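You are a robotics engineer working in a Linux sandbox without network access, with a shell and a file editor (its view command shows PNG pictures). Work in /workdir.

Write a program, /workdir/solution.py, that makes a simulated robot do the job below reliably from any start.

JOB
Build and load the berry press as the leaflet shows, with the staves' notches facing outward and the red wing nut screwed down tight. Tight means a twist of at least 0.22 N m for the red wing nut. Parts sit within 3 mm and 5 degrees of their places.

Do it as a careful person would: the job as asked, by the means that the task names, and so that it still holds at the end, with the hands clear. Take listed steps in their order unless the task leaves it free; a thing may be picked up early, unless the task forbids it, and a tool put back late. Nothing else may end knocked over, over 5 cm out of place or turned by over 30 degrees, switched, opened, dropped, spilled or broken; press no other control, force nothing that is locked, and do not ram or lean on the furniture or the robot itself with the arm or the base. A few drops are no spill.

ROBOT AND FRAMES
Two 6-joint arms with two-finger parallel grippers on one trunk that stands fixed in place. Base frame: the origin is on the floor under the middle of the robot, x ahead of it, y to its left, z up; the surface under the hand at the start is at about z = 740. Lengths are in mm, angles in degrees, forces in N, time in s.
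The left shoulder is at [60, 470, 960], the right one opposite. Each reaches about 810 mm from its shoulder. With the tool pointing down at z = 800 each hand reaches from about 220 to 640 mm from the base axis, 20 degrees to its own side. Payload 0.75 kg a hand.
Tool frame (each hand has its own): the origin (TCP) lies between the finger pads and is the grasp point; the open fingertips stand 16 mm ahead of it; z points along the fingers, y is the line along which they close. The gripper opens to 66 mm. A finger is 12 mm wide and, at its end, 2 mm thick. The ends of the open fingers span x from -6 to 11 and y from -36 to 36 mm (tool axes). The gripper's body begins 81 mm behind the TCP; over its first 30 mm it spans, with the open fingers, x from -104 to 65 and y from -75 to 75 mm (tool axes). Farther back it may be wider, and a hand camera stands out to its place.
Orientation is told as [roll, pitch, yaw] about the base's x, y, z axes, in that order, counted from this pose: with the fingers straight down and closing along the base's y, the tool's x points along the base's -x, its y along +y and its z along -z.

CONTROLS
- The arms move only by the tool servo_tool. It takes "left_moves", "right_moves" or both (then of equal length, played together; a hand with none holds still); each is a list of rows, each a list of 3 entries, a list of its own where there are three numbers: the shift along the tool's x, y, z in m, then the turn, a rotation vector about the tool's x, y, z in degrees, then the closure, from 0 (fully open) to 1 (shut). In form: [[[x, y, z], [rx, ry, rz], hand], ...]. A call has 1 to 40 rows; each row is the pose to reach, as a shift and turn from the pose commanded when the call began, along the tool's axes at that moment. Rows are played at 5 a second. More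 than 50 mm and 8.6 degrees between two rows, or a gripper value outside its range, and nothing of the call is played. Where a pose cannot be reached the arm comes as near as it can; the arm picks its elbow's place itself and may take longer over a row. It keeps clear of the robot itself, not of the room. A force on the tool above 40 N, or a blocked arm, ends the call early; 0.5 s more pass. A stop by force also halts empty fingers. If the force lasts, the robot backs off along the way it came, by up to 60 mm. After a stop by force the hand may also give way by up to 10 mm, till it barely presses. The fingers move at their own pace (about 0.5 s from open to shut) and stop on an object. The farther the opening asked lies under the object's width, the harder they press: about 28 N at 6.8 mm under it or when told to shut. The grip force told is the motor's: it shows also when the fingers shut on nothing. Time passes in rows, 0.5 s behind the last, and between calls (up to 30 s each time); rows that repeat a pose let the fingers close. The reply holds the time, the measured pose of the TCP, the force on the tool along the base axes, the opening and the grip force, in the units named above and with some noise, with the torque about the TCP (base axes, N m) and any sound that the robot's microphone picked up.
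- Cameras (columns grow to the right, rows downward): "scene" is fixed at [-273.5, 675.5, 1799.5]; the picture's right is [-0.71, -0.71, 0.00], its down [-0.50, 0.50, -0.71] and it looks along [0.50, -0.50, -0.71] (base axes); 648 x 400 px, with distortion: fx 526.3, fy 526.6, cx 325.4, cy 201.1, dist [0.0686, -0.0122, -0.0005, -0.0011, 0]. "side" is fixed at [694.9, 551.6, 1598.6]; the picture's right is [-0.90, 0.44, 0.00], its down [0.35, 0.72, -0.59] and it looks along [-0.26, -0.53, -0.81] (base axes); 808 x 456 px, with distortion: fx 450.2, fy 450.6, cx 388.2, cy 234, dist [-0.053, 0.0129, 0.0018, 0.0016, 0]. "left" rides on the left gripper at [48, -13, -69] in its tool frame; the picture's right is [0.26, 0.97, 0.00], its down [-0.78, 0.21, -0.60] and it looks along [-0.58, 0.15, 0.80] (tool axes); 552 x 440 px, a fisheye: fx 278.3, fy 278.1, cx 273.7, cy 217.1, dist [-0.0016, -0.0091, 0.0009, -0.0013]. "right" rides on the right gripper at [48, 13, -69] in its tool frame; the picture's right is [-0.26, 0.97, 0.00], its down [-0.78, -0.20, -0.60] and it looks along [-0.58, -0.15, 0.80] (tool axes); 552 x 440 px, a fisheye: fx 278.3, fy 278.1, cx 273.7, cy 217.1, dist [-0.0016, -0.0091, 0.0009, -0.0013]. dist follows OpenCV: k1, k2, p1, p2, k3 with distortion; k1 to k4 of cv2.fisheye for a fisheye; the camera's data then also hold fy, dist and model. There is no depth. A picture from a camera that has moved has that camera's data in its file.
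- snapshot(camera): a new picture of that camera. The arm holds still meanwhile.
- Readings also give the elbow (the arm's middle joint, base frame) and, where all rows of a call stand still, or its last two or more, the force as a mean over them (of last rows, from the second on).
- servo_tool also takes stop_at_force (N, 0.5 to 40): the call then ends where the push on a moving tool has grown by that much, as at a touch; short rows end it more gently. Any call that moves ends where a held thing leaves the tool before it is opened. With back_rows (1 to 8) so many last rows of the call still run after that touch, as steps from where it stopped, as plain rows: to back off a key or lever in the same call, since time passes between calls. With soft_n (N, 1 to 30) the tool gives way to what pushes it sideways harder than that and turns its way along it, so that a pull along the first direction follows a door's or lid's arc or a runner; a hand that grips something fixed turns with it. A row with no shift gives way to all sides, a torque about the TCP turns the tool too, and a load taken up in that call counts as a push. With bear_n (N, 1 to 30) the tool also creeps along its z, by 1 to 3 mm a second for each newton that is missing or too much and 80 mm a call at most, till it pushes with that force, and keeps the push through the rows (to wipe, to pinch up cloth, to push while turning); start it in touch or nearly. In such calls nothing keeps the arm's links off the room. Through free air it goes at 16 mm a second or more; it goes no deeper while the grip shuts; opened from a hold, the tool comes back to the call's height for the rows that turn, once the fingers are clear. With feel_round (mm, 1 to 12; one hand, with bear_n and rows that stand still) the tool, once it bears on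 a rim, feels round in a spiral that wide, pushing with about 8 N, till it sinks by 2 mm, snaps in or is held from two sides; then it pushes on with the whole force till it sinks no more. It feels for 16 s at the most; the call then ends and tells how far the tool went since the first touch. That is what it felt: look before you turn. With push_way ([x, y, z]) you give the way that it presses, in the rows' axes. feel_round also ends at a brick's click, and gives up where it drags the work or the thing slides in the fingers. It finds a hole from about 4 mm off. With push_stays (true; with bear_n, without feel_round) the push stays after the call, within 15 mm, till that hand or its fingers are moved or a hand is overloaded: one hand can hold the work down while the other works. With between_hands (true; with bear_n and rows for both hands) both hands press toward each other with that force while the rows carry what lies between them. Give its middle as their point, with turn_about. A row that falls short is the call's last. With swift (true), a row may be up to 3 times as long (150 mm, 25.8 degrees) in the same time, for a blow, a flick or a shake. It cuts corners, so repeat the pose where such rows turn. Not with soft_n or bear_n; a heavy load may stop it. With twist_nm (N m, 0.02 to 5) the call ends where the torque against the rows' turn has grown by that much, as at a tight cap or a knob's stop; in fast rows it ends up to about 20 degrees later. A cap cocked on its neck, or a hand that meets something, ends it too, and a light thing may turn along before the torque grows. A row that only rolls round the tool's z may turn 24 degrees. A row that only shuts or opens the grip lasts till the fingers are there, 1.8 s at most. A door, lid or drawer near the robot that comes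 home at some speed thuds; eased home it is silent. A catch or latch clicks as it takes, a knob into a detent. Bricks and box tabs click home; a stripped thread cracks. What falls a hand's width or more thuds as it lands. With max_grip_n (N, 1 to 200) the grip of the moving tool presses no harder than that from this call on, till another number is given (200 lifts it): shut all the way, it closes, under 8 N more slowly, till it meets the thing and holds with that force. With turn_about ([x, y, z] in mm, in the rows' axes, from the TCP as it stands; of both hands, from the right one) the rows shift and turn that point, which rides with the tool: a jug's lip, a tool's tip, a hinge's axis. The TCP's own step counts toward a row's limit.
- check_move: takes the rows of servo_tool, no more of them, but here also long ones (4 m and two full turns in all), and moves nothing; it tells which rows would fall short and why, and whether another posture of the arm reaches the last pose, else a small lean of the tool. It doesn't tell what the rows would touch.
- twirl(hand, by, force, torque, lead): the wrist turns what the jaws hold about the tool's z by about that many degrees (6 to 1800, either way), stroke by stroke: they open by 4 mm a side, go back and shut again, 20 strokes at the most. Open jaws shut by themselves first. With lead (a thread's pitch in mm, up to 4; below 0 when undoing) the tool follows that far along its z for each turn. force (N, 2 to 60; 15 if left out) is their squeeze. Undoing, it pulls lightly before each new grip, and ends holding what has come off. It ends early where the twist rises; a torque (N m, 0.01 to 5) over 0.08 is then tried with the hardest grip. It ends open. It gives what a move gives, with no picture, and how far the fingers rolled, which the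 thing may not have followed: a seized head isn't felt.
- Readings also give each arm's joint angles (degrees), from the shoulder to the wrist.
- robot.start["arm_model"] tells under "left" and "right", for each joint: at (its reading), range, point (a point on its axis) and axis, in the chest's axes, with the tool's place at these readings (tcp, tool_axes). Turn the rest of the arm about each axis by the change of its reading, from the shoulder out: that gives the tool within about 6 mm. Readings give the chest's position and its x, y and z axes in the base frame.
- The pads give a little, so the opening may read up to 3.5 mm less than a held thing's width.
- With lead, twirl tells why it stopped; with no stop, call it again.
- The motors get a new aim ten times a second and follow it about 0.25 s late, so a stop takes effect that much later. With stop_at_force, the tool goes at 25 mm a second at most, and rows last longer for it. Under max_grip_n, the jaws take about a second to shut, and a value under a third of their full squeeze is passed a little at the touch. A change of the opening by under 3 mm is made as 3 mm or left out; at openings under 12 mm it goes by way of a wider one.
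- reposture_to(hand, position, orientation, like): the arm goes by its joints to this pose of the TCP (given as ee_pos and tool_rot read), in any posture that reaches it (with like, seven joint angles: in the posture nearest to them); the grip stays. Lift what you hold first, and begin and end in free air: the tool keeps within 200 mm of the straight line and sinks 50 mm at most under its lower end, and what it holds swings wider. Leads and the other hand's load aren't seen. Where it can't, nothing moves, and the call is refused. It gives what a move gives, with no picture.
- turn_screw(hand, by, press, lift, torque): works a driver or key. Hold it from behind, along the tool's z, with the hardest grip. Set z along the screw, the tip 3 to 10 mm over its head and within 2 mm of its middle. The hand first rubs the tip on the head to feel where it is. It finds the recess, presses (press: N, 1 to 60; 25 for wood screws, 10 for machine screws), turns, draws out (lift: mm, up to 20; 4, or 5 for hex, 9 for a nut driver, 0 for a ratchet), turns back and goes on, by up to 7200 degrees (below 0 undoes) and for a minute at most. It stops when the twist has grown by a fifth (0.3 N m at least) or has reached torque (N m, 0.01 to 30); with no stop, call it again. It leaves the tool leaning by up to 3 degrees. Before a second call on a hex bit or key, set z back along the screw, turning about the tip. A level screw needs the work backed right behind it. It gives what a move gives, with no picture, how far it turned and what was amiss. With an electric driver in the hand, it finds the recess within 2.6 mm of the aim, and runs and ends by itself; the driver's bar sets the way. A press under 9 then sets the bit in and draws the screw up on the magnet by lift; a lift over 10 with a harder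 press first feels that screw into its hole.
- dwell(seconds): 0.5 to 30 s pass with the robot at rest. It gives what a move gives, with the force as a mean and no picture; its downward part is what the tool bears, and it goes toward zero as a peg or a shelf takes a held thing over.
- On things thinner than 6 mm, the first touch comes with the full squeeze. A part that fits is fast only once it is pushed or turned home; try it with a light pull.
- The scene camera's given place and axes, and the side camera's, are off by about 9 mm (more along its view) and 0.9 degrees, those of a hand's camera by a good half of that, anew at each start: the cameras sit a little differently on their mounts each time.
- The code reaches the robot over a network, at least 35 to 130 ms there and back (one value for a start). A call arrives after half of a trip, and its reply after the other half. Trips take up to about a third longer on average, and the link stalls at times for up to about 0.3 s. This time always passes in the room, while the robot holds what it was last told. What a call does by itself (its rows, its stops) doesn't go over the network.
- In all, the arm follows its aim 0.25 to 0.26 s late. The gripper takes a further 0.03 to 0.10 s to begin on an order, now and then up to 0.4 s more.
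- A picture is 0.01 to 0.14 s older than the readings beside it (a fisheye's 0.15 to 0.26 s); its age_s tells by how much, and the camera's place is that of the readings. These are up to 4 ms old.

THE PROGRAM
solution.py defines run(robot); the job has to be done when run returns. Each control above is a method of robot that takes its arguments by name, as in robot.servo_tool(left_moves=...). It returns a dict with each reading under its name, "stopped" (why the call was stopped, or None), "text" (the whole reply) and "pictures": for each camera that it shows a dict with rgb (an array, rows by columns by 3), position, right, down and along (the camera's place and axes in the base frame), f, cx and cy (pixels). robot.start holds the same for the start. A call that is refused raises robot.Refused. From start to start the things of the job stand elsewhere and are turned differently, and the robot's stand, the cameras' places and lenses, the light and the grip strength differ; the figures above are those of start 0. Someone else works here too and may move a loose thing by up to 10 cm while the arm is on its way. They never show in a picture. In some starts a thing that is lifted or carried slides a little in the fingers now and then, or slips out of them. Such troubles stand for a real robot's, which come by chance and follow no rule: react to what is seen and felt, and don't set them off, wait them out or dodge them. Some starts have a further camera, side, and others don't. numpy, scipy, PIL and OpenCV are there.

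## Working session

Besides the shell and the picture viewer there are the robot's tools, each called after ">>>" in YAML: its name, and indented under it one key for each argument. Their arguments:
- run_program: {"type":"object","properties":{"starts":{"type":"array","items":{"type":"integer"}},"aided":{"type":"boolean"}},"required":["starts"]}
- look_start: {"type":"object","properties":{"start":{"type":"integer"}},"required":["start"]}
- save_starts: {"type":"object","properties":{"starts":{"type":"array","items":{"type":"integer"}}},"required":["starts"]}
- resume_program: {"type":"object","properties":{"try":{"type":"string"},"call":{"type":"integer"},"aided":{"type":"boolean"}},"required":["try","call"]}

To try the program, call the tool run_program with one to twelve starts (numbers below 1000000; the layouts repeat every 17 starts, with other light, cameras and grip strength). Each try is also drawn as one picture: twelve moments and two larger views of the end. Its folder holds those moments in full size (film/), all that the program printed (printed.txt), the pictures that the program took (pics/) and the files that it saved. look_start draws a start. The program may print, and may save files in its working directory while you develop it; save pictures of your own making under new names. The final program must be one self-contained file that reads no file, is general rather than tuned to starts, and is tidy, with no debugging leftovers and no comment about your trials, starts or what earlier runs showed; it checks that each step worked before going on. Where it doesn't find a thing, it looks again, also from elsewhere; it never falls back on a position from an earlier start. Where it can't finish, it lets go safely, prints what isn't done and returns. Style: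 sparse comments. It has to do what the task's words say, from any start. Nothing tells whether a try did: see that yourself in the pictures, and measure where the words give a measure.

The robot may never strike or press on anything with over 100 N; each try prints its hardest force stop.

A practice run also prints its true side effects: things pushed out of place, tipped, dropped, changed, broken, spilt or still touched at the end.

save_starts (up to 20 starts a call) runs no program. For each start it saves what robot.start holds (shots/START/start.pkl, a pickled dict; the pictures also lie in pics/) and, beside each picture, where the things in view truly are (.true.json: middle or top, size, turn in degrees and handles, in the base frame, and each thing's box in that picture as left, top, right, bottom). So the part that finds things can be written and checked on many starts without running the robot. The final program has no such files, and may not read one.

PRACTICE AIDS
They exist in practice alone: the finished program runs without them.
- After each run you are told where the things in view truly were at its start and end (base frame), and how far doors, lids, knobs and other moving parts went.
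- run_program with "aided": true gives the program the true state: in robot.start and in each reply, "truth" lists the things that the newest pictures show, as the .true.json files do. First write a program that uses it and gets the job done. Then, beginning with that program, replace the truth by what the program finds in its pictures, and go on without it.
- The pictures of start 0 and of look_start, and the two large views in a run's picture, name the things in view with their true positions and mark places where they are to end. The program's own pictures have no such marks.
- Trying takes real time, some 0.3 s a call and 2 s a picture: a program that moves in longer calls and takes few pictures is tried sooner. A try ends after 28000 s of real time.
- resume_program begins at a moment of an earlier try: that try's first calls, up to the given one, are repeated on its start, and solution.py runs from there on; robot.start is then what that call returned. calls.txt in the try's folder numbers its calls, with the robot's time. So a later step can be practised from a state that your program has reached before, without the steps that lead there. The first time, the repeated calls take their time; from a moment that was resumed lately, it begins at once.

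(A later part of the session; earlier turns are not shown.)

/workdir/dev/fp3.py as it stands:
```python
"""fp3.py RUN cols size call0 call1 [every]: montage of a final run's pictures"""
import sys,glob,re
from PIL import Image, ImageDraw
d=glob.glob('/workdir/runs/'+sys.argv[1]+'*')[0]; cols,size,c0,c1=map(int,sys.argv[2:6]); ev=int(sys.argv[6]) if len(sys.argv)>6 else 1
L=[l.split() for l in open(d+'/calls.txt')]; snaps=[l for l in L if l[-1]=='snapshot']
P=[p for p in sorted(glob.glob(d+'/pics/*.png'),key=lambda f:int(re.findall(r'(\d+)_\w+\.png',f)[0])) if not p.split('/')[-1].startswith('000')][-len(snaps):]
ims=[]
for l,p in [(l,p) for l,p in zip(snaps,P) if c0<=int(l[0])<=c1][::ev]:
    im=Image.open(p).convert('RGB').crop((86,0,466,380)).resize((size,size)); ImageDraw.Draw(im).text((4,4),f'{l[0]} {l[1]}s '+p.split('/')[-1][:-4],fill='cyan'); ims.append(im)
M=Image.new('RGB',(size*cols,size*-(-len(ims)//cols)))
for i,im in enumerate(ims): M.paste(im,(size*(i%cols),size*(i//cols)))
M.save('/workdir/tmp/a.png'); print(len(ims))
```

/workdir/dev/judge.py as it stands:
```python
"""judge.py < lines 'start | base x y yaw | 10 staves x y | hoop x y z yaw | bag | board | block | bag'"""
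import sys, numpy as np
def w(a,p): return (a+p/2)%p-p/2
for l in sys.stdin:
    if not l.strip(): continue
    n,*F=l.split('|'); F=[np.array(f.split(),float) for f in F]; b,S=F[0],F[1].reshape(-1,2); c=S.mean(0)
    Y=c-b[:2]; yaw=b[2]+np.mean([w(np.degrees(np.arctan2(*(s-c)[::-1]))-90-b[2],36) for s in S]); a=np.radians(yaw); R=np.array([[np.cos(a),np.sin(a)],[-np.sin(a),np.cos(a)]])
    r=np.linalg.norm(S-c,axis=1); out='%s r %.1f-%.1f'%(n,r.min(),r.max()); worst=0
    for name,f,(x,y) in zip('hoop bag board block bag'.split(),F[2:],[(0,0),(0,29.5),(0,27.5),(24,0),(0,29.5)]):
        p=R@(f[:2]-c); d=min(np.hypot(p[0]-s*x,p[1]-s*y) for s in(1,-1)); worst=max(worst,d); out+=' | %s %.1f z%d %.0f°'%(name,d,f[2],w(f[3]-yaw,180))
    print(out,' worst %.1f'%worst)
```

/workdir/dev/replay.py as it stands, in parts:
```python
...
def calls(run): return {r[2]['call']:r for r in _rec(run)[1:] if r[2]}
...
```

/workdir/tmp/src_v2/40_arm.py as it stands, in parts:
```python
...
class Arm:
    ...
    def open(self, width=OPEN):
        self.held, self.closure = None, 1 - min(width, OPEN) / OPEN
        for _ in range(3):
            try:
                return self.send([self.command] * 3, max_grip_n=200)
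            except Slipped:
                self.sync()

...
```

>>> run_program:
  starts: [264,265,266,267,268,269,270,271,272,273]

```text
start 264: the program ran to its end; ended at 1485 s after 917 calls; force stops 0; side effects: none; picture: runs/047_start264/film.png
truly, at the start (base frame, mm): press base middle [463.0, 122.0, 848.0], turned 97.0 degrees; oak stave middle [568.0, 492.0, 795.0], turned -116.0 degrees; oak stave middle [549.0, 453.0, 795.0], turned -116.0 degrees; oak stave middle [529.0, 413.0, 795.0], turned -116.0 degrees; oak stave middle [510.0, 374.0, 795.0], turned -116.0 degrees; oak stave middle [490.0, 334.0, 795.0], turned -116.0 degrees; oak stave middle [622.0, 466.0, 795.0], turned -116.0 degrees; oak stave middle [603.0, 426.0, 795.0], turned -116.0 degrees; oak stave middle [583.0, 387.0, 795.0], turned -116.0 degrees; oak stave middle [564.0, 347.0, 795.0], turned -116.0 degrees; oak stave middle [544.0, 308.0, 795.0], turned -116.0 degrees; green hoop middle [353.0, 364.0, 748.0], turned -83.0 degrees; pulp bag middle [374.0, -89.0, 775.0], turned -86.0 degrees; half board middle [286.0, -304.0, 760.0], turned -91.0 degrees; press block middle [461.0, -55.0, 758.0], turned -143.0 degrees; pulp bag middle [304.0, -94.0, 775.0], turned 94.0 degrees
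truly, at the end (base frame, mm): press base middle [433.0, 148.0, 848.0], turned 96.0 degrees; oak stave middle [450.0, 90.0, 837.0], turned 24.0 degrees; oak stave middle [488.0, 153.0, 837.0], turned 97.0 degrees; oak stave middle [471.0, 189.0, 837.0], turned 133.0 degrees; oak stave middle [438.0, 208.0, 837.0], turned 169.0 degrees; oak stave middle [480.0, 116.0, 837.0], turned 60.0 degrees; oak stave middle [370.0, 178.0, 837.0], turned -120.0 degrees; oak stave middle [399.0, 204.0, 837.0], turned -156.0 degrees; oak stave middle [363.0, 139.0, 837.0], turned -84.0 degrees; oak stave middle [378.0, 105.0, 837.0], turned -48.0 degrees; oak stave middle [411.0, 85.0, 837.0], turned -12.0 degrees; green hoop middle [424.0, 146.0, 875.0], turned -84.0 degrees; pulp bag middle [455.0, 151.0, 821.0], turned -83.0 degrees; half board middle [396.0, 144.0, 872.0], turned 96.0 degrees; press block middle [428.0, 122.0, 884.0], turned -84.0 degrees; pulp bag middle [395.0, 143.0, 821.0], turned 96.0 degrees
The press is built and screwed down.

start 265: the program ran to its end; ended at 1686 s after 1035 calls; force stops 0; side effects: none; picture: runs/047_start265/film.png
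truly, at the start (base frame, mm): press base middle [415.0, -19.0, 848.0], turned -96.0 degrees; oak stave middle [541.0, 371.0, 795.0], turned -110.0 degrees; oak stave middle [526.0, 329.0, 795.0], turned -110.0 degrees; oak stave middle [511.0, 288.0, 795.0], turned -110.0 degrees; oak stave middle [497.0, 247.0, 795.0], turned -110.0 degrees; oak stave middle [482.0, 205.0, 795.0], turned -110.0 degrees; oak stave middle [598.0, 351.0, 795.0], turned -110.0 degrees; oak stave middle [583.0, 309.0, 795.0], turned -110.0 degrees; oak stave middle [568.0, 268.0, 795.0], turned -110.0 degrees; oak stave middle [553.0, 226.0, 795.0], turned -110.0 degrees; oak stave middle [538.0, 185.0, 795.0], turned -110.0 degrees; green hoop middle [361.0, 201.0, 748.0], turned -89.0 degrees; pulp bag middle [404.0, -219.0, 775.0], turned -92.0 degrees; half board middle [505.0, -501.0, 760.0], turned 159.0 degrees; press block middle [628.0, -226.0, 758.0], turned -2.0 degrees; pulp bag middle [334.0, -216.0, 775.0], turned 88.0 degrees
truly, at the end (base frame, mm): press base middle [348.0, 90.0, 848.0], turned -95.0 degrees; oak stave middle [404.0, 47.0, 837.0], turned 49.0 degrees; oak stave middle [419.0, 84.0, 837.0], turned 85.0 degrees; oak stave middle [410.0, 121.0, 837.0], turned 121.0 degrees; oak stave middle [331.0, 31.0, 837.0], turned -23.0 degrees; oak stave middle [370.0, 28.0, 838.0], turned 11.0 degrees; oak stave middle [342.0, 150.0, 837.0], turned -167.0 degrees; oak stave middle [294.0, 94.0, 837.0], turned -95.0 degrees; oak stave middle [302.0, 57.0, 837.0], turned -59.0 degrees; oak stave middle [381.0, 147.0, 837.0], turned 158.0 degrees; oak stave middle [309.0, 130.0, 837.0], turned -131.0 degrees; green hoop middle [357.0, 87.0, 875.0], turned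 84.0 degrees; pulp bag middle [327.0, 91.0, 821.0], turned 85.0 degrees; half board middle [328.0, 91.0, 872.0], turned 85.0 degrees; press block middle [355.0, 64.0, 884.0], turned 84.0 degrees; pulp bag middle [386.0, 85.0, 821.0], turned -95.0 degrees
The press is built and screwed down.

start 266: the program ran to its end; ended at 1538 s after 955 calls; force stops 1, the hardest at 40 N; side effects: none; picture: runs/047_start266/film.png
truly, at the start (base frame, mm): press base middle [439.0, 118.0, 848.0], turned 96.0 degrees; oak stave middle [506.0, 475.0, 795.0], turned -77.0 degrees; oak stave middle [515.0, 432.0, 795.0], turned -77.0 degrees; oak stave middle [525.0, 389.0, 795.0], turned -77.0 degrees; oak stave middle [535.0, 346.0, 795.0], turned -77.0 degrees; oak stave middle [544.0, 303.0, 795.0], turned -77.0 degrees; oak stave middle [564.0, 488.0, 795.0], turned -77.0 degrees; oak stave middle [574.0, 445.0, 795.0], turned -77.0 degrees; oak stave middle [584.0, 402.0, 795.0], turned -77.0 degrees; oak stave middle [593.0, 359.0, 795.0], turned -77.0 degrees; oak stave middle [603.0, 316.0, 795.0], turned -77.0 degrees; green hoop middle [341.0, 383.0, 748.0], turned -88.0 degrees; pulp bag middle [430.0, -109.0, 775.0], turned -102.0 degrees; half board middle [320.0, -258.0, 760.0], turned -70.0 degrees; press block middle [649.0, 214.0, 758.0], turned -171.0 degrees; pulp bag middle [362.0, -95.0, 775.0], turned 78.0 degrees
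truly, at the end (base frame, mm): press base middle [425.0, 130.0, 848.0], turned 94.0 degrees; oak stave middle [480.0, 134.0, 837.0], turned 94.0 degrees; oak stave middle [432.0, 190.0, 837.0], turned 166.0 degrees; oak stave middle [369.0, 88.0, 837.0], turned -50.0 degrees; oak stave middle [402.0, 68.0, 837.0], turned -14.0 degrees; oak stave middle [470.0, 95.0, 837.0], turned 58.0 degrees; oak stave middle [441.0, 71.0, 837.0], turned 22.0 degrees; oak stave middle [465.0, 170.0, 837.0], turned 130.0 degrees; oak stave middle [393.0, 188.0, 837.0], turned -158.0 degrees; oak stave middle [354.0, 124.0, 837.0], turned -86.0 degrees; oak stave middle [363.0, 162.0, 837.0], turned -122.0 degrees; green hoop middle [416.0, 129.0, 875.0], turned -86.0 degrees; pulp bag middle [386.0, 126.0, 821.0], turned 94.0 degrees; half board middle [390.0, 127.0, 872.0], turned 95.0 degrees; press block middle [420.0, 104.0, 884.0], turned 94.0 degrees; pulp bag middle [447.0, 130.0, 821.0], turned -86.0 degrees
The press is built and screwed down.

start 267: the program ran to its end; ended at 1434 s after 864 calls; force stops 0; side effects: none; picture: runs/047_start267/film.png
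truly, at the start (base frame, mm): press base middle [397.0, 32.0, 848.0], turned -86.0 degrees; oak stave middle [498.0, 373.0, 795.0], turned -81.0 degrees; oak stave middle [505.0, 330.0, 795.0], turned -81.0 degrees; oak stave middle [511.0, 286.0, 795.0], turned -81.0 degrees; oak stave middle [518.0, 242.0, 795.0], turned -81.0 degrees; oak stave middle [525.0, 199.0, 795.0], turned -81.0 degrees; oak stave middle [558.0, 382.0, 795.0], turned -81.0 degrees; oak stave middle [564.0, 338.0, 795.0], turned -81.0 degrees; oak stave middle [571.0, 295.0, 795.0], turned -81.0 degrees; oak stave middle [577.0, 251.0, 795.0], turned -81.0 degrees; oak stave middle [584.0, 208.0, 795.0], turned -81.0 degrees; green hoop middle [337.0, 300.0, 748.0], turned -106.0 degrees; pulp bag middle [355.0, -167.0, 775.0], turned -91.0 degrees; half board middle [242.0, -337.0, 760.0], turned -81.0 degrees; press block middle [229.0, -29.0, 758.0], turned 172.0 degrees; pulp bag middle [285.0, -166.0, 775.0], turned 89.0 degrees
truly, at the end (base frame, mm): press base middle [335.0, 80.0, 848.0], turned -92.0 degrees; oak stave middle [406.0, 77.0, 837.0], turned 88.0 degrees; oak stave middle [395.0, 114.0, 837.0], turned 124.0 degrees; oak stave middle [291.0, 44.0, 837.0], turned -56.0 degrees; oak stave middle [321.0, 21.0, 837.0], turned -20.0 degrees; oak stave middle [393.0, 41.0, 837.0], turned 53.0 degrees; oak stave middle [361.0, 20.0, 837.0], turned 16.0 degrees; oak stave middle [280.0, 82.0, 837.0], turned -92.0 degrees; oak stave middle [364.0, 139.0, 837.0], turned 160.0 degrees; oak stave middle [326.0, 140.0, 837.0], turned -164.0 degrees; oak stave middle [293.0, 118.0, 837.0], turned -128.0 degrees; green hoop middle [342.0, 80.0, 875.0], turned -92.0 degrees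; pulp bag middle [313.0, 79.0, 821.0], turned 88.0 degrees; half board middle [316.0, 80.0, 872.0], turned 88.0 degrees; press block middle [343.0, 55.0, 884.0], turned -92.0 degrees; pulp bag middle [373.0, 78.0, 821.0], turned -92.0 degrees
The press is built and screwed down.

start 268: the program ran to its end; ended at 1614 s after 999 calls; force stops 0; side effects: none; picture: runs/047_start268/film.png
truly, at the start (base frame, mm): press base middle [554.0, 104.0, 848.0], turned -7.0 degrees; oak stave middle [488.0, 451.0, 795.0], turned -81.0 degrees; oak stave middle [495.0, 408.0, 795.0], turned -81.0 degrees; oak stave middle [502.0, 364.0, 795.0], turned -81.0 degrees; oak stave middle [509.0, 321.0, 795.0], turned -81.0 degrees; oak stave middle [516.0, 277.0, 795.0], turned -81.0 degrees; oak stave middle [547.0, 461.0, 795.0], turned -81.0 degrees; oak stave middle [554.0, 417.0, 795.0], turned -81.0 degrees; oak stave middle [561.0, 374.0, 795.0], turned -81.0 degrees; oak stave middle [568.0, 330.0, 795.0], turned -81.0 degrees; oak stave middle [575.0, 287.0, 795.0], turned -81.0 degrees; green hoop middle [345.0, 379.0, 748.0], turned -100.0 degrees; pulp bag middle [419.0, -144.0, 775.0], turned -109.0 degrees; half board middle [413.0, -291.0, 760.0], turned -10.0 degrees; press block middle [362.0, 94.0, 758.0], turned -40.0 degrees; pulp bag middle [353.0, -121.0, 775.0], turned 71.0 degrees
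truly, at the end (base frame, mm): press base middle [430.0, 142.0, 848.0], turned -6.0 degrees; oak stave middle [472.0, 197.0, 837.0], turned 139.0 degrees; oak stave middle [398.0, 205.0, 837.0], turned -149.0 degrees; oak stave middle [369.0, 137.0, 837.0], turned -78.0 degrees; oak stave middle [424.0, 87.0, 837.0], turned -6.0 degrees; oak stave middle [488.0, 125.0, 837.0], turned 66.0 degrees; oak stave middle [492.0, 163.0, 837.0], turned 102.0 degrees; oak stave middle [437.0, 213.0, 837.0], turned 174.0 degrees; oak stave middle [373.0, 176.0, 837.0], turned -113.0 degrees; oak stave middle [389.0, 103.0, 837.0], turned -42.0 degrees; oak stave middle [463.0, 96.0, 837.0], turned 30.0 degrees; green hoop middle [432.0, 151.0, 875.0], turned 174.0 degrees; pulp bag middle [433.0, 181.0, 821.0], turned -5.0 degrees; half board middle [434.0, 177.0, 872.0], turned -6.0 degrees; press block middle [455.0, 147.0, 884.0], turned -7.0 degrees; pulp bag middle [426.0, 122.0, 821.0], turned 176.0 degrees
The press is built and screwed down.

start 269: the program ran to its end; ended at 1496 s after 916 calls; force stops 0; side effects: none; picture: runs/047_start269/film.png
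truly, at the start (base frame, mm): press base middle [401.0, 84.0, 848.0], turned -88.0 degrees; oak stave middle [481.0, 442.0, 795.0], turned -82.0 degrees; oak stave middle [488.0, 399.0, 795.0], turned -82.0 degrees; oak stave middle [494.0, 355.0, 795.0], turned -82.0 degrees; oak stave middle [500.0, 311.0, 795.0], turned -82.0 degrees; oak stave middle [506.0, 268.0, 795.0], turned -82.0 degrees; oak stave middle [541.0, 450.0, 795.0], turned -82.0 degrees; oak stave middle [547.0, 407.0, 795.0], turned -82.0 degrees; oak stave middle [553.0, 363.0, 795.0], turned -82.0 degrees; oak stave middle [559.0, 320.0, 795.0], turned -82.0 degrees; oak stave middle [565.0, 276.0, 795.0], turned -82.0 degrees; green hoop middle [324.0, 322.0, 748.0], turned -78.0 degrees; pulp bag middle [363.0, -147.0, 775.0], turned -87.0 degrees; half board middle [402.0, -283.0, 760.0], turned -159.0 degrees; press block middle [569.0, -48.0, 758.0], turned -19.0 degrees; pulp bag middle [293.0, -151.0, 775.0], turned 93.0 degrees
truly, at the end (base frame, mm): press base middle [378.0, 105.0, 848.0], turned -87.0 degrees; oak stave middle [450.0, 108.0, 837.0], turned 93.0 degrees; oak stave middle [404.0, 166.0, 837.0], turned 165.0 degrees; oak stave middle [334.0, 140.0, 837.0], turned -123.0 degrees; oak stave middle [338.0, 66.0, 837.0], turned -51.0 degrees; oak stave middle [439.0, 71.0, 837.0], turned 57.0 degrees; oak stave middle [409.0, 46.0, 837.0], turned 20.0 degrees; oak stave middle [436.0, 145.0, 837.0], turned 129.0 degrees; oak stave middle [364.0, 165.0, 837.0], turned -159.0 degrees; oak stave middle [324.0, 103.0, 837.0], turned -86.0 degrees; oak stave middle [370.0, 45.0, 837.0], turned -15.0 degrees; green hoop middle [386.0, 105.0, 875.0], turned -87.0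 degrees; pulp bag middle [357.0, 104.0, 821.0], turned 93.0 degrees; half board middle [415.0, 106.0, 872.0], turned -87.0 degrees; press block middle [385.0, 128.0, 884.0], turned 92.0 degrees; pulp bag middle [416.0, 106.0, 821.0], turned -87.0 degrees
The press is built and screwed down.

start 270: the program ran to its end; ended at 1497 s after 889 calls; force stops 0; side effects: none; picture: runs/047_start270/film.png
truly, at the start (base frame, mm): press base middle [403.0, 82.0, 848.0], turned -97.0 degrees; oak stave middle [558.0, 468.0, 795.0], turned -100.0 degrees; oak stave middle [551.0, 424.0, 795.0], turned -100.0 degrees; oak stave middle [543.0, 381.0, 795.0], turned -100.0 degrees; oak stave middle [536.0, 338.0, 795.0], turned -100.0 degrees; oak stave middle [529.0, 294.0, 795.0], turned -100.0 degrees; oak stave middle [617.0, 458.0, 795.0], turned -100.0 degrees; oak stave middle [610.0, 414.0, 795.0], turned -100.0 degrees; oak stave middle [603.0, 371.0, 795.0], turned -100.0 degrees; oak stave middle [595.0, 328.0, 795.0], turned -100.0 degrees; oak stave middle [588.0, 284.0, 795.0], turned -100.0 degrees; green hoop middle [348.0, 427.0, 748.0], turned -87.0 degrees; pulp bag middle [399.0, -123.0, 775.0], turned -93.0 degrees; half board middle [286.0, -281.0, 760.0], turned -82.0 degrees; press block middle [652.0, -106.0, 758.0], turned -173.0 degrees; pulp bag middle [329.0, -120.0, 775.0], turned 87.0 degrees
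truly, at the end (base frame, mm): press base middle [379.0, 102.0, 848.0], turned -97.0 degrees; oak stave middle [399.0, 39.0, 837.0], turned 11.0 degrees; oak stave middle [449.0, 93.0, 837.0], turned 82.0 degrees; oak stave middle [443.0, 131.0, 837.0], turned 119.0 degrees; oak stave middle [360.0, 44.0, 837.0], turned -26.0 degrees; oak stave middle [433.0, 58.0, 837.0], turned 47.0 degrees; oak stave middle [341.0, 144.0, 837.0], turned -134.0 degrees; oak stave middle [324.0, 110.0, 837.0], turned -98.0 degrees; oak stave middle [332.0, 71.0, 837.0], turned -62.0 degrees; oak stave middle [414.0, 158.0, 837.0], turned 156.0 degrees; oak stave middle [375.0, 163.0, 837.0], turned -170.0 degrees; green hoop middle [388.0, 100.0, 875.0], turned -98.0 degrees; pulp bag middle [358.0, 104.0, 821.0], turned 82.0 degrees; half board middle [414.0, 97.0, 872.0], turned -98.0 degrees; press block middle [391.0, 126.0, 884.0], turned -99.0 degrees; pulp bag middle [415.0, 96.0, 821.0], turned -97.0 degrees
The press is built and screwed down.

start 271: the program ran to its end; ended at 1533 s after 882 calls; force stops 2, the hardest at 51 N; side effects: none; picture: runs/047_start271/film.png
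truly, at the start (base frame, mm): press base middle [341.0, -31.0, 848.0], turned -89.0 degrees; oak stave middle [484.0, 341.0, 795.0], turned -122.0 degrees; oak stave middle [461.0, 304.0, 795.0], turned -122.0 degrees; oak stave middle [437.0, 266.0, 795.0], turned -122.0 degrees; oak stave middle [414.0, 229.0, 795.0], turned -122.0 degrees; oak stave middle [391.0, 191.0, 795.0], turned -122.0 degrees; oak stave middle [535.0, 310.0, 795.0], turned -122.0 degrees; oak stave middle [512.0, 272.0, 795.0], turned -122.0 degrees; oak stave middle [489.0, 235.0, 795.0], turned -122.0 degrees; oak stave middle [466.0, 197.0, 795.0], turned -122.0 degrees; oak stave middle [442.0, 160.0, 795.0], turned -122.0 degrees; green hoop middle [247.0, 248.0, 748.0], turned -104.0 degrees; pulp bag middle [299.0, -260.0, 775.0], turned -93.0 degrees; half board middle [238.0, -477.0, 760.0], turned -73.0 degrees; press block middle [443.0, -427.0, 758.0], turned 111.0 degrees; pulp bag middle [229.0, -256.0, 775.0], turned 87.0 degrees
truly, at the end (base frame, mm): press base middle [296.0, 47.0, 848.0], turned -89.0 degrees; oak stave middle [325.0, -13.0, 837.0], turned 19.0 degrees; oak stave middle [355.0, 84.0, 837.0], turned 127.0 degrees; oak stave middle [284.0, 107.0, 837.0], turned -161.0 degrees; oak stave middle [255.0, 9.0, 837.0], turned -53.0 degrees; oak stave middle [356.0, 11.0, 837.0], turned 55.0 degrees; oak stave middle [368.0, 47.0, 837.0], turned 91.0 degrees; oak stave middle [324.0, 107.0, 837.0], turned 163.0 degrees; oak stave middle [254.0, 83.0, 837.0], turned -125.0 degrees; oak stave middle [242.0, 46.0, 837.0], turned -89.0 degrees; oak stave middle [287.0, -13.0, 837.0], turned -17.0 degrees; green hoop middle [304.0, 47.0, 875.0], turned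 -89.0 degrees; pulp bag middle [336.0, 47.0, 821.0], turned -89.0 degrees; half board middle [333.0, 46.0, 872.0], turned -89.0 degrees; press block middle [305.0, 23.0, 884.0], turned -88.0 degrees; pulp bag middle [275.0, 48.0, 821.0], turned 91.0 degrees
The press is built and screwed down.

start 272: the program ran to its end; ended at 1471 s after 860 calls; force stops 0; side effects: none; picture: runs/047_start272/film.png
truly, at the start (base frame, mm): press base middle [372.0, 18.0, 848.0], turned -84.0 degrees; oak stave middle [458.0, 373.0, 795.0], turned -63.0 degrees; oak stave middle [479.0, 334.0, 795.0], turned -63.0 degrees; oak stave middle [499.0, 295.0, 795.0], turned -63.0 degrees; oak stave middle [519.0, 255.0, 795.0], turned -63.0 degrees; oak stave middle [539.0, 216.0, 795.0], turned -63.0 degrees; oak stave middle [512.0, 400.0, 795.0], turned -63.0 degrees; oak stave middle [532.0, 361.0, 795.0], turned -63.0 degrees; oak stave middle [552.0, 322.0, 795.0], turned -63.0 degrees; oak stave middle [572.0, 283.0, 795.0], turned -63.0 degrees; oak stave middle [592.0, 244.0, 795.0], turned -63.0 degrees; green hoop middle [291.0, 272.0, 748.0], turned -82.0 degrees; pulp bag middle [336.0, -188.0, 775.0], turned -89.0 degrees; half board middle [301.0, -461.0, 760.0], turned -73.0 degrees; press block middle [383.0, -319.0, 758.0], turned 79.0 degrees; pulp bag middle [266.0, -189.0, 775.0], turned 91.0 degrees
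truly, at the end (base frame, mm): press base middle [320.0, 66.0, 848.0], turned -83.0 degrees; oak stave middle [356.0, 10.0, 837.0], turned 25.0 degrees; oak stave middle [266.0, 59.0, 837.0], turned -82.0 degrees; oak stave middle [282.0, 25.0, 837.0], turned -47.0 degrees; oak stave middle [317.0, 5.0, 837.0], turned -11.0 degrees; oak stave middle [384.0, 37.0, 837.0], turned 61.0 degrees; oak stave middle [391.0, 75.0, 837.0], turned 97.0 degrees; oak stave middle [374.0, 111.0, 837.0], turned 133.0 degrees; oak stave middle [341.0, 129.0, 837.0], turned 169.0 degrees; oak stave middle [274.0, 98.0, 837.0], turned -118.0 degrees; oak stave middle [301.0, 124.0, 837.0], turned -155.0 degrees; green hoop middle [328.0, 66.0, 875.0], turned -84.0 degrees; pulp bag middle [299.0, 63.0, 821.0], turned 97.0 degrees; half board middle [302.0, 64.0, 872.0], turned 97.0 degrees; press block middle [332.0, 43.0, 884.0], turned -83.0 degrees; pulp bag middle [357.0, 70.0, 821.0], turned -82.0 degrees
The press is built and screwed down.

start 273: the program ran to its end; ended at 1744 s after 1087 calls; force stops 0; side effects: none; picture: runs/047_start273/film.png
truly, at the start (base frame, mm): press base middle [545.0, 54.0, 848.0], turned -100.0 degrees; oak stave middle [613.0, 442.0, 795.0], turned -110.0 degrees; oak stave middle [598.0, 400.0, 795.0], turned -110.0 degrees; oak stave middle [583.0, 359.0, 795.0], turned -110.0 degrees; oak stave middle [569.0, 317.0, 795.0], turned -110.0 degrees; oak stave middle [554.0, 276.0, 795.0], turned -110.0 degrees; oak stave middle [669.0, 421.0, 795.0], turned -110.0 degrees; oak stave middle [655.0, 380.0, 795.0], turned -110.0 degrees; oak stave middle [640.0, 339.0, 795.0], turned -110.0 degrees; oak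 stave middle [625.0, 297.0, 795.0], turned -110.0 degrees; oak stave middle [610.0, 256.0, 795.0], turned -110.0 degrees; green hoop middle [414.0, 346.0, 748.0], turned 104.0 degrees; pulp bag middle [446.0, -154.0, 775.0], turned -82.0 degrees; half board middle [366.0, -307.0, 760.0], turned -89.0 degrees; press block middle [603.0, -326.0, 758.0], turned 108.0 degrees; pulp bag middle [377.0, -164.0, 775.0], turned 98.0 degrees
truly, at the end (base frame, mm): press base middle [399.0, 136.0, 848.0], turned -97.0 degrees; oak stave middle [361.0, 178.0, 837.0], turned -132.0 degrees; oak stave middle [395.0, 197.0, 837.0], turned -169.0 degrees; oak stave middle [433.0, 192.0, 837.0], turned 156.0 degrees; oak stave middle [345.0, 142.0, 837.0], turned -96.0 degrees; oak stave middle [352.0, 105.0, 837.0], turned -60.0 degrees; oak stave middle [462.0, 166.0, 837.0], turned 119.0 degrees; oak stave middle [381.0, 78.0, 837.0], turned -24.0 degrees; oak stave middle [470.0, 128.0, 837.0], turned 83.0 degrees; oak stave middle [420.0, 74.0, 837.0], turned 12.0 degrees; oak stave middle [454.0, 93.0, 837.0], turned 48.0 degrees; green hoop middle [407.0, 134.0, 875.0], turned 83.0 degrees; pulp bag middle [377.0, 140.0, 821.0], turned 84.0 degrees; half board middle [435.0, 131.0, 872.0], turned -97.0 degrees; press block middle [410.0, 159.0, 884.0], turned -97.0 degrees; pulp bag middle [436.0, 130.0, 821.0], turned -97.0 degrees
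The press is built and screwed down.
```

```bash
cd /workdir; cat > tmp/j47.txt <<'E'
264|433 148 96|450 90 488 153 471 189 438 208 480 116 370 178 399 204 363 139 378 105 411 85|424 146 875 -84|455 151 821 -83|396 144 872 96|428 122 884 -84|395 143 821 96
265|348 90 -95|404 47 419 84 410 121 331 31 370 28 342 150 294 94 302 57 381 147 309 130|357 87 875 84|327 91 821 85|328 91 872 85|355 64 884 84|386 85 821 -95
266|425 130 94|480 134 432 190 369 88 402 68 470 95 441 71 465 170 393 188 354 124 363 162|416 129 875 -86|386 126 821 94|390 127 872 95|420 104 884 94|447 130 821 -86
267|335 80 -92|406 77 395 114 291 44 321 21 393 41 361 20 280 82 364 139 326 140 293 118|342 80 875 -92|313 79 821 88|316 80 872 88|343 55 884 -92|373 78 821 -92
268|430 142 -6|472 197 398 205 369 137 424 87 488 125 492 163 437 213 373 176 389 103 463 96|432 151 875 174|433 181 821 -5|434 177 872 -6|455 147 884 -7|426 122 821 176
269|378 105 -87|450 108 404 166 334 140 338 66 439 71 409 46 436 145 364 165 324 103 370 45|386 105 875 -87|357 104 821 93|415 106 872 -87|385 128 884 92|416 106 821 -87
270|379 102 -97|399 39 449 93 443 131 360 44 433 58 341 144 324 110 332 71 414 158 375 163|388 100 875 -98|358 104 821 82|414 97 872 -98|391 126 884 -99|415 96 821 -97
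271|296 47 -89|325 -13 355 84 284 107 255 9 356 11 368 47 324 107 254 83 242 46 287 -13|304 47 875 -89|336 47 821 -89|333 46 872 -89|305 23 884 -88|275 48 821 91
272|320 66 -83|356 10 266 59 282 25 317 5 384 37 391 75 374 111 341 129 274 98 301 124|328 66 875 -84|299 63 821 97|302 64 872 97|332 43 884 -83|357 70 821 -82
273|399 136 -97|361 178 395 197 433 192 345 142 352 105 462 166 381 78 470 128 420 74 454 93|407 134 875 83|377 140 821 84|435 131 872 -97|410 159 884 -97|436 130 821 -97
E
python3 dev/judge.py < tmp/j47.txt
python3 - <<'E'
import numpy as np
Y={264:[24,97,133,169,60,-120,-156,-84,-48,-12],265:[49,85,121,-23,11,-167,-95,-59,158,-131],266:[94,166,-50,-14,58,22,130,-158,-86,-122],267:[88,124,-56,-20,53,16,-92,160,-164,-128],268:[139,-149,-78,-6,66,102,174,-113,-42,30],269:[93,165,-123,-51,57,20,129,-159,-86,-15],270:[11,82,119,-26,47,-134,-98,-62,156,-170],271:[19,127,-161,-53,55,91,163,-125,-89,-17],272:[25,-82,-47,-11,61,97,133,169,-118,-155],273:[-132,-169,156,-96,-60,119,-24,83,12,48]}
for l in open('/workdir/tmp/j47.txt'):
    f=l.split('|'); S=np.array(f[2].split(),float).reshape(-1,2); d=S-S.mean(0)
    e=(np.array(Y[int(f[0])])-np.degrees(np.arctan2(d[:,1],d[:,0]))+180)%360-180
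    print(f[0],'stave turn minus radial: %.1f..%.1f'%(e.min(),e.max()))
E
for s in 264 265 266 267 268 269 270 271 272 273; do echo $s $(grep -c reposture runs/047_start$s/calls.txt); done; ls runs/047_start264/film; python3 -c "
from PIL import Image; print(Image.open('/workdir/runs/047_start264/film.png').size)"; cat dev/track.py
```

```text
264 r 62.0-63.5 | hoop 1.1 z875 -0° | bag 1.4 z821 1° | board 1.5 z872 -0° | block 1.0 z884 -0° | bag 0.7 z821 -0°  worst 1.5
265 r 62.4-63.6 | hoop 2.1 z875 -1° | bag 0.5 z821 0° | board 0.9 z872 0° | block 1.4 z884 -1° | bag 1.3 z821 0°  worst 2.1
266 r 62.8-63.7 | hoop 0.9 z875 -0° | bag 1.7 z821 -0° | board 0.5 z872 1° | block 1.7 z884 -0° | bag 1.4 z821 -0°  worst 1.7
267 r 62.3-63.2 | hoop 1.1 z875 -0° | bag 1.7 z821 -0° | board 0.7 z872 -0° | block 1.0 z884 -0° | bag 0.8 z821 -0°  worst 1.7
268 r 62.5-63.7 | hoop 1.7 z875 -0° | bag 1.5 z821 1° | board 1.0 z872 -0° | block 1.0 z884 -1° | bag 1.9 z821 2°  worst 1.9
269 r 62.6-63.7 | hoop 0.9 z875 0° | bag 0.4 z821 0° | board 1.0 z872 0° | block 1.6 z884 -1° | bag 0.9 z821 0°  worst 1.6
270 r 62.5-63.6 | hoop 1.5 z875 -1° | bag 0.9 z821 -1° | board 0.6 z872 -1° | block 1.4 z884 -2° | bag 1.8 z821 0°  worst 1.8
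271 r 62.3-63.8 | hoop 1.0 z875 0° | bag 1.5 z821 0° | board 1.3 z872 0° | block 0.4 z884 1° | bag 1.7 z821 0°  worst 1.7
272 r 62.6-63.5 | hoop 1.4 z875 -1° | bag 0.7 z821 -0° | board 0.7 z872 -0° | block 0.6 z884 -0° | bag 1.3 z821 1°  worst 1.4
273 r 62.3-63.1 | hoop 1.3 z875 -0° | bag 1.7 z821 1° | board 1.2 z872 -0° | block 0.1 z884 -0° | bag 2.0 z821 -0°  worst 2.0
264 stave turn minus radial: 88.9..91.3
265 stave turn minus radial: 88.2..91.1
266 stave turn minus radial: 89.4..90.6
267 stave turn minus radial: 89.2..90.7
268 stave turn minus radial: 89.1..91.2
269 stave turn minus radial: 89.5..91.7
270 stave turn minus radial: 89.0..91.4
271 stave turn minus radial: 89.8..90.8
272 stave turn minus radial: 89.0..91.3
273 stave turn minus radial: 89.6..91.3
264 19
265 23
266 20
267 19
268 19
269 23
270 22
271 23
272 21
273 21
00_0s.png
01_38s.png
02_103s.png
03_168s.png
04_245s.png
05_352s.png
06_487s.png
07_670s.png
08_873s.png
09_1080s.png
10_1269s.png
11_1485s.png
(1280, 1000)
"""track.py START call[:b]... : boards' errors in a final run's pictures (b = number of blocks seated)"""
from replay import *
import replay,re,json
from PIL import Image
replay.log=lambda *a:None
def w(a,p): return (a+p/2)%p-p/2
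def load(start):
    l=[l for f in glob.glob('/workdir/tmp/j*.txt') for l in open(f) if l.startswith(start+'|')][0]
    F=[np.array(f.split(),float) for f in l.split('|')[1:]]; S=F[1].reshape(-1,2); c=S.mean(0)
    yaw=F[0][2]+np.mean([w(np.degrees(np.arctan2(*(s-c)[::-1]))-90-F[0][2],36) for s in S])
    d=sorted(glob.glob('/workdir/runs/0*_start'+start))[-1]
    snaps=[int(l.split()[0]) for l in open(d+'/calls.txt') if 'snapshot' in l]
    P=[p for p in sorted(glob.glob(d+'/pics/*.png'),key=lambda f:int(re.findall(r'(\d+)_\w+\.png',f)[0])) if not p.split('/')[-1].startswith('000')][-len(snaps):]
    return pose(*c,TABLE,yaw),F,dict(zip(snaps,P))
def getpic(p): return dict(json.load(open(p[:-3]+'json')),rgb=np.array(Image.open(p).convert('RGB'))),p[:-4].split('_')[-1]
def qof(pic,side):
    C=np.eye(4); C[:3,:3]=np.transpose([pic['right'],pic['down'],pic['along']]); C[:3,:3]=Rotation.from_matrix(C[:3,:3]).as_matrix(); C[:3,3]=pic['position']
    return joints(side,C@inv(MOUNTS[side]))
def bench(start):
    B,F,P=load(start); b=Builder(Fake('x',0)); b.base=B
    for side,a in b.arms.items():
        shots=[(pic,qof(pic,side)) for c,p in P.items() if c<40 for pic,s in [getpic(p)] if s==side]; a.width=65.9; a.tune_camera(shots); a.shots=shots
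    return b,B,F,P
def put(b,kind,n=99):
    for s in SEATS[kind][:n]: t=Thing(kind,b.base@s.at); t.seat=s; b.things.append(t)
if __name__=='__main__':
    b,B,F,P=bench(sys.argv[1]); b.tune_arms({a:a.shots for a in b.arms.values()}); b.base=B
    for k in (BAG,STAVE,HOOP,BOARD): put(b,k)
    p=apply(inv(B),[*F[4][:2],0]); s=np.sign(p[1]); print('truth board',int(s<0),p[:2]*s-[0,27.5],'%.1f'%w(F[4][3]-yaw_of(B),180)); L=[]
    for arg in sys.argv[2:]:
        c=int(arg.split(':')[0]); pic,side=getpic(P[c]); a=b.arms[side]; a.q=qof(pic,side); b.things=[t for t in b.things if t.kind is not BLOCK]
        if ':' in arg: put(b,BLOCK)
        for t in b.things: t.T=B@t.seat.at
        doubts=b.landmarks(True)|{t:(2,2,0,0,0,3) for t in b.of(BOARD)+b.of(BLOCK)}; best=None
        for sh in sorted(product(span(24,12),span(24,12),[0]),key=norm):
            v=a.view(pic); v.tool=shifted(v.tool,sh); v,bd=b.look(a,doubts,True,16,v)
            if best is None or v.score>best[0].score: best=v,bd
            if v.score>0.5: break
        a.adopt(best[0]); out_=''
        for name,dd in (('plain',{}),('marks',b.landmarks(True))):
            v,bd=b.look(a,dd|{t:(2,2,0,0,0,3) for t in b.of(BOARD)},True,12,a.view(pic))
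            out_+=' | %s %.2f'%(name,v.score)+''.join(' %s %.2f'%(t.seat.error(inv(B)@bd[t].T)[[0,1,4]],bd[t].score) for t in b.of(BOARD))
        print(c,side[0],out_); L.append(overlay(v,bd,2,str(c))[:760,170:930])
    out(L,3,s=.7)
```

View /workdir/runs/047_start271/film.png

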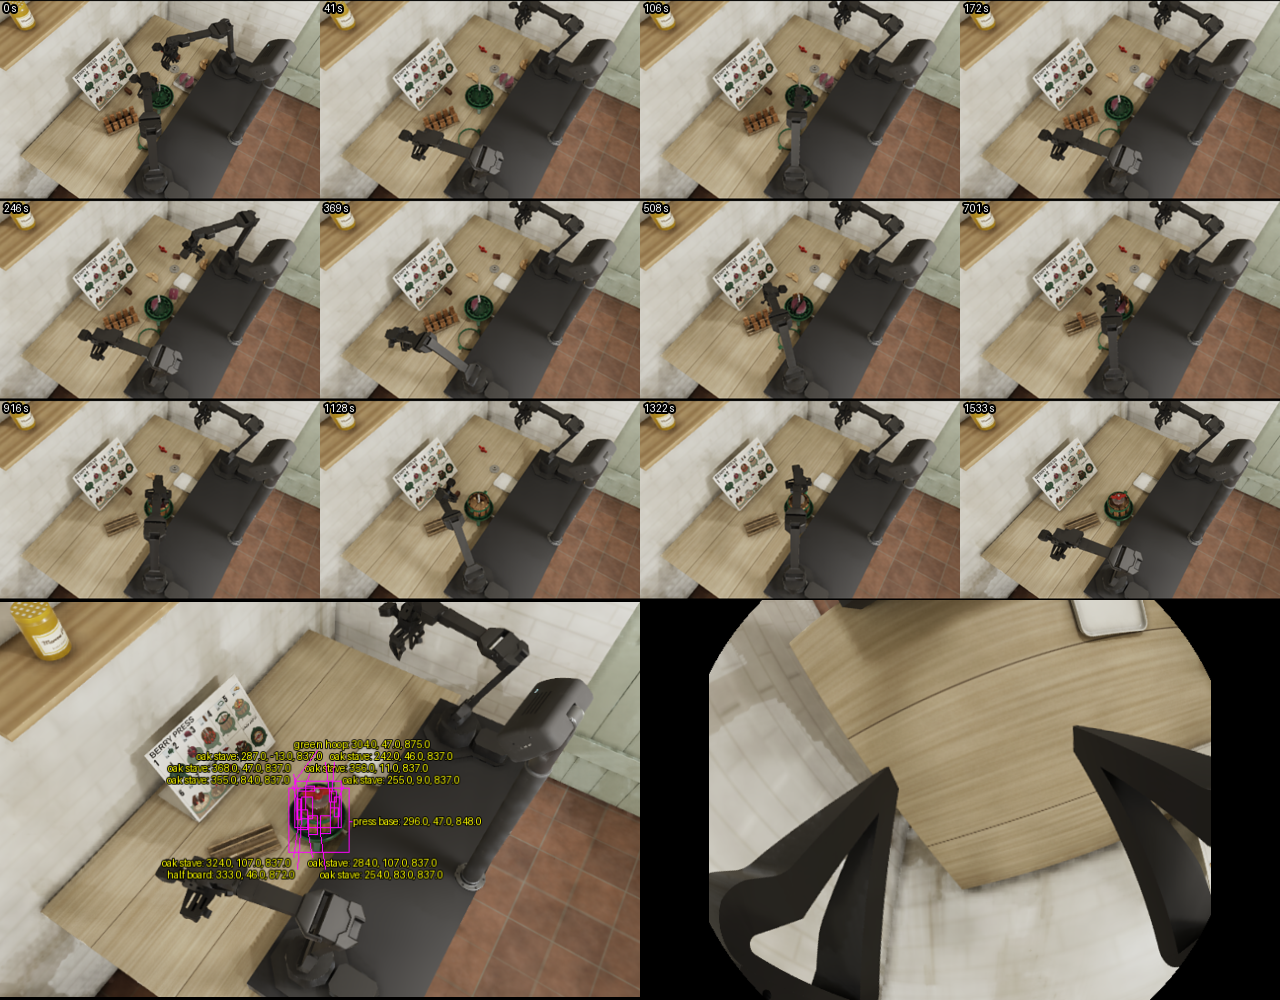

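```bash
cd /workdir; cat > dev/ends.py <<'E'
import sys,glob,re
from PIL import Image, ImageDraw
D=sorted(glob.glob('/workdir/runs/'+sys.argv[1]+'_*')); S=300; M=Image.new('RGB',(S*5,S*-(-len(D)//5)))
for i,d in enumerate(D):
    L=[l.split() for l in open(d+'/calls.txt')]; snaps=[int(l[0]) for l in L if l[-1]=='snapshot']
    P=[p for p in sorted(glob.glob(d+'/pics/*.png'),key=lambda f:int(re.findall(r'(\d+)_\w+\.png',f)[0])) if not p.split('/')[-1].startswith('000')][-len(snaps):]
    side={c:p[:-4].split('_')[-1] for c,p in zip(snaps,P)}
    im=Image.open(P[-1]).convert('RGB').crop((126,60,426,360)); ImageDraw.Draw(im).text((4,4),d[-3:],fill='cyan'); M.paste(im,(S*(i%5),S*(i//5)))
    odd=[]
    for l in L:
        c=int(l[0])
        if l[-1]=='reposture_to' and c>43:
            a=[s for s in snaps if s<c][-1]; b=[s for s in snaps if s>c][:1]
            if b and side[a]==side[b[0]]: odd.append('%d%s'%(c,side[a][0]))
    print(d[-3:],len(L),'same-arm resyncs:',*odd)
M.save('/workdir/tmp/a.png')
E
python3 dev/ends.py 047; sed -n 1,200p src/40_arm.py | grep -n "sync\|Slipped"
```

```text
264 917 same-arm resyncs: 902l
265 1035 same-arm resyncs: 1020l
266 955 same-arm resyncs: 55l 940l
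267 864 same-arm resyncs: 848l
268 999 same-arm resyncs: 983l
269 916 same-arm resyncs: 900l
270 889 same-arm resyncs: 159l 871l
271 882 same-arm resyncs: 59l 142r 867l
272 860 same-arm resyncs: 845l
273 1087 same-arm resyncs: 1070l
14:class Slipped(Exception):
25:        self.sag, self.closure, self.command, self.synced = SAG, 0.0, None, False
50:    def sync(self):
59:        self.command, self.synced = joints(self.side, T @ DOWN), True
66:            why, self.command, self.synced = self.reply['stopped'], self.q - SAG / 2, False
68:            raise Slipped(why)
73:            self.sync()
75:                raise Slipped('out of reach')
160:            except Slipped:
161:                self.sync()
```

View /workdir/tmp/a.png

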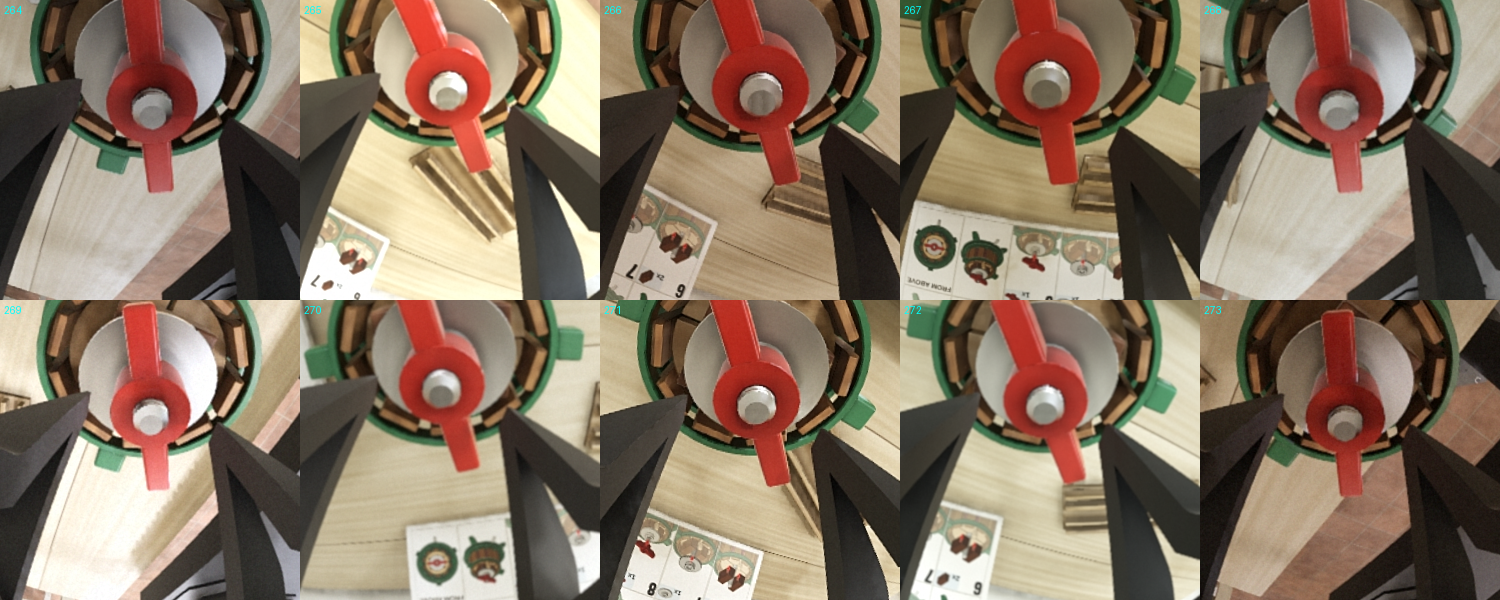

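```bash
cd /workdir; python3 dev/fp3.py 047_start270 7 210 135 200 1; cp tmp/a.png tmp/b1.png; python3 dev/fp3.py 047_start271 7 210 120 180 1; cp tmp/a.png tmp/b2.png; python3 - <<'E'
from PIL import Image
a,b=Image.open('/workdir/tmp/b1.png'),Image.open('/workdir/tmp/b2.png'); M=Image.new('RGB',(a.width,a.height+b.height+8),'white'); M.paste(a,(0,0)); M.paste(b,(0,a.height+8)); M.save('/workdir/tmp/a.png')
E
for x in "266 44 66" "270 148 166" "271 46 66" "271 132 150"; do set -- $x; echo "== $1"; sed -n "$2,$3p" runs/047_start$1/calls.txt | awk '{printf "%s:%s:%s ",$1,$2,substr($4,1,3)}'; echo; done
```

```text
14
14
== 266
44:94.6:ser 45:94.6:sna 46:96.2:ser 47:97.7:ser 48:98.9:ser 49:101.2:ser 50:102.6:ser 51:104.2:ser 52:105.9:ser 53:108.1:ser 54:108.9:ser 55:110.2:rep 56:111.3:ser 57:113.7:ser 58:115.5:ser 59:115.5:sna 60:122.4:ser 61:123.2:rep 62:126.7:ser 63:126.7:sna 64:128.4:ser 65:129.5:ser 66:131.5:ser 
== 270
148:263.5:sna 149:269.9:ser 150:270.0:sna 151:272.1:ser 152:273.5:ser 153:275.9:ser 154:277.3:ser 155:279.1:ser 156:285.0:ser 157:285.1:sna 158:286.8:ser 159:287.6:rep 160:289.8:ser 161:291.6:ser 162:293.2:ser 163:293.3:sna 164:297.2:ser 165:298.0:rep 166:302.1:ser 
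== 271
46:100.8:ser 47:102.7:ser 48:103.9:ser 49:106.2:ser 50:107.6:ser 51:109.4:ser 52:111.5:ser 53:113.6:ser 54:115.6:ser 55:117.6:ser 56:119.3:ser 57:121.7:ser 58:122.6:ser 59:124.0:rep 60:125.2:ser 61:127.6:ser 62:129.2:ser 63:129.4:sna 64:136.7:ser 65:137.6:rep 66:141.1:ser 
== 271
132:255.9:sna 133:258.3:ser 134:258.4:sna 135:260.8:ser 136:260.9:sna 137:282.1:ser 138:284.3:ser 139:284.4:sna 140:286.1:ser 141:287.7:ser 142:288.5:rep 143:289.7:ser 144:292.0:ser 145:307.4:ser 146:308.8:ser 147:308.9:sna 148:310.4:ser 149:312.4:ser 150:313.9:ser 
```

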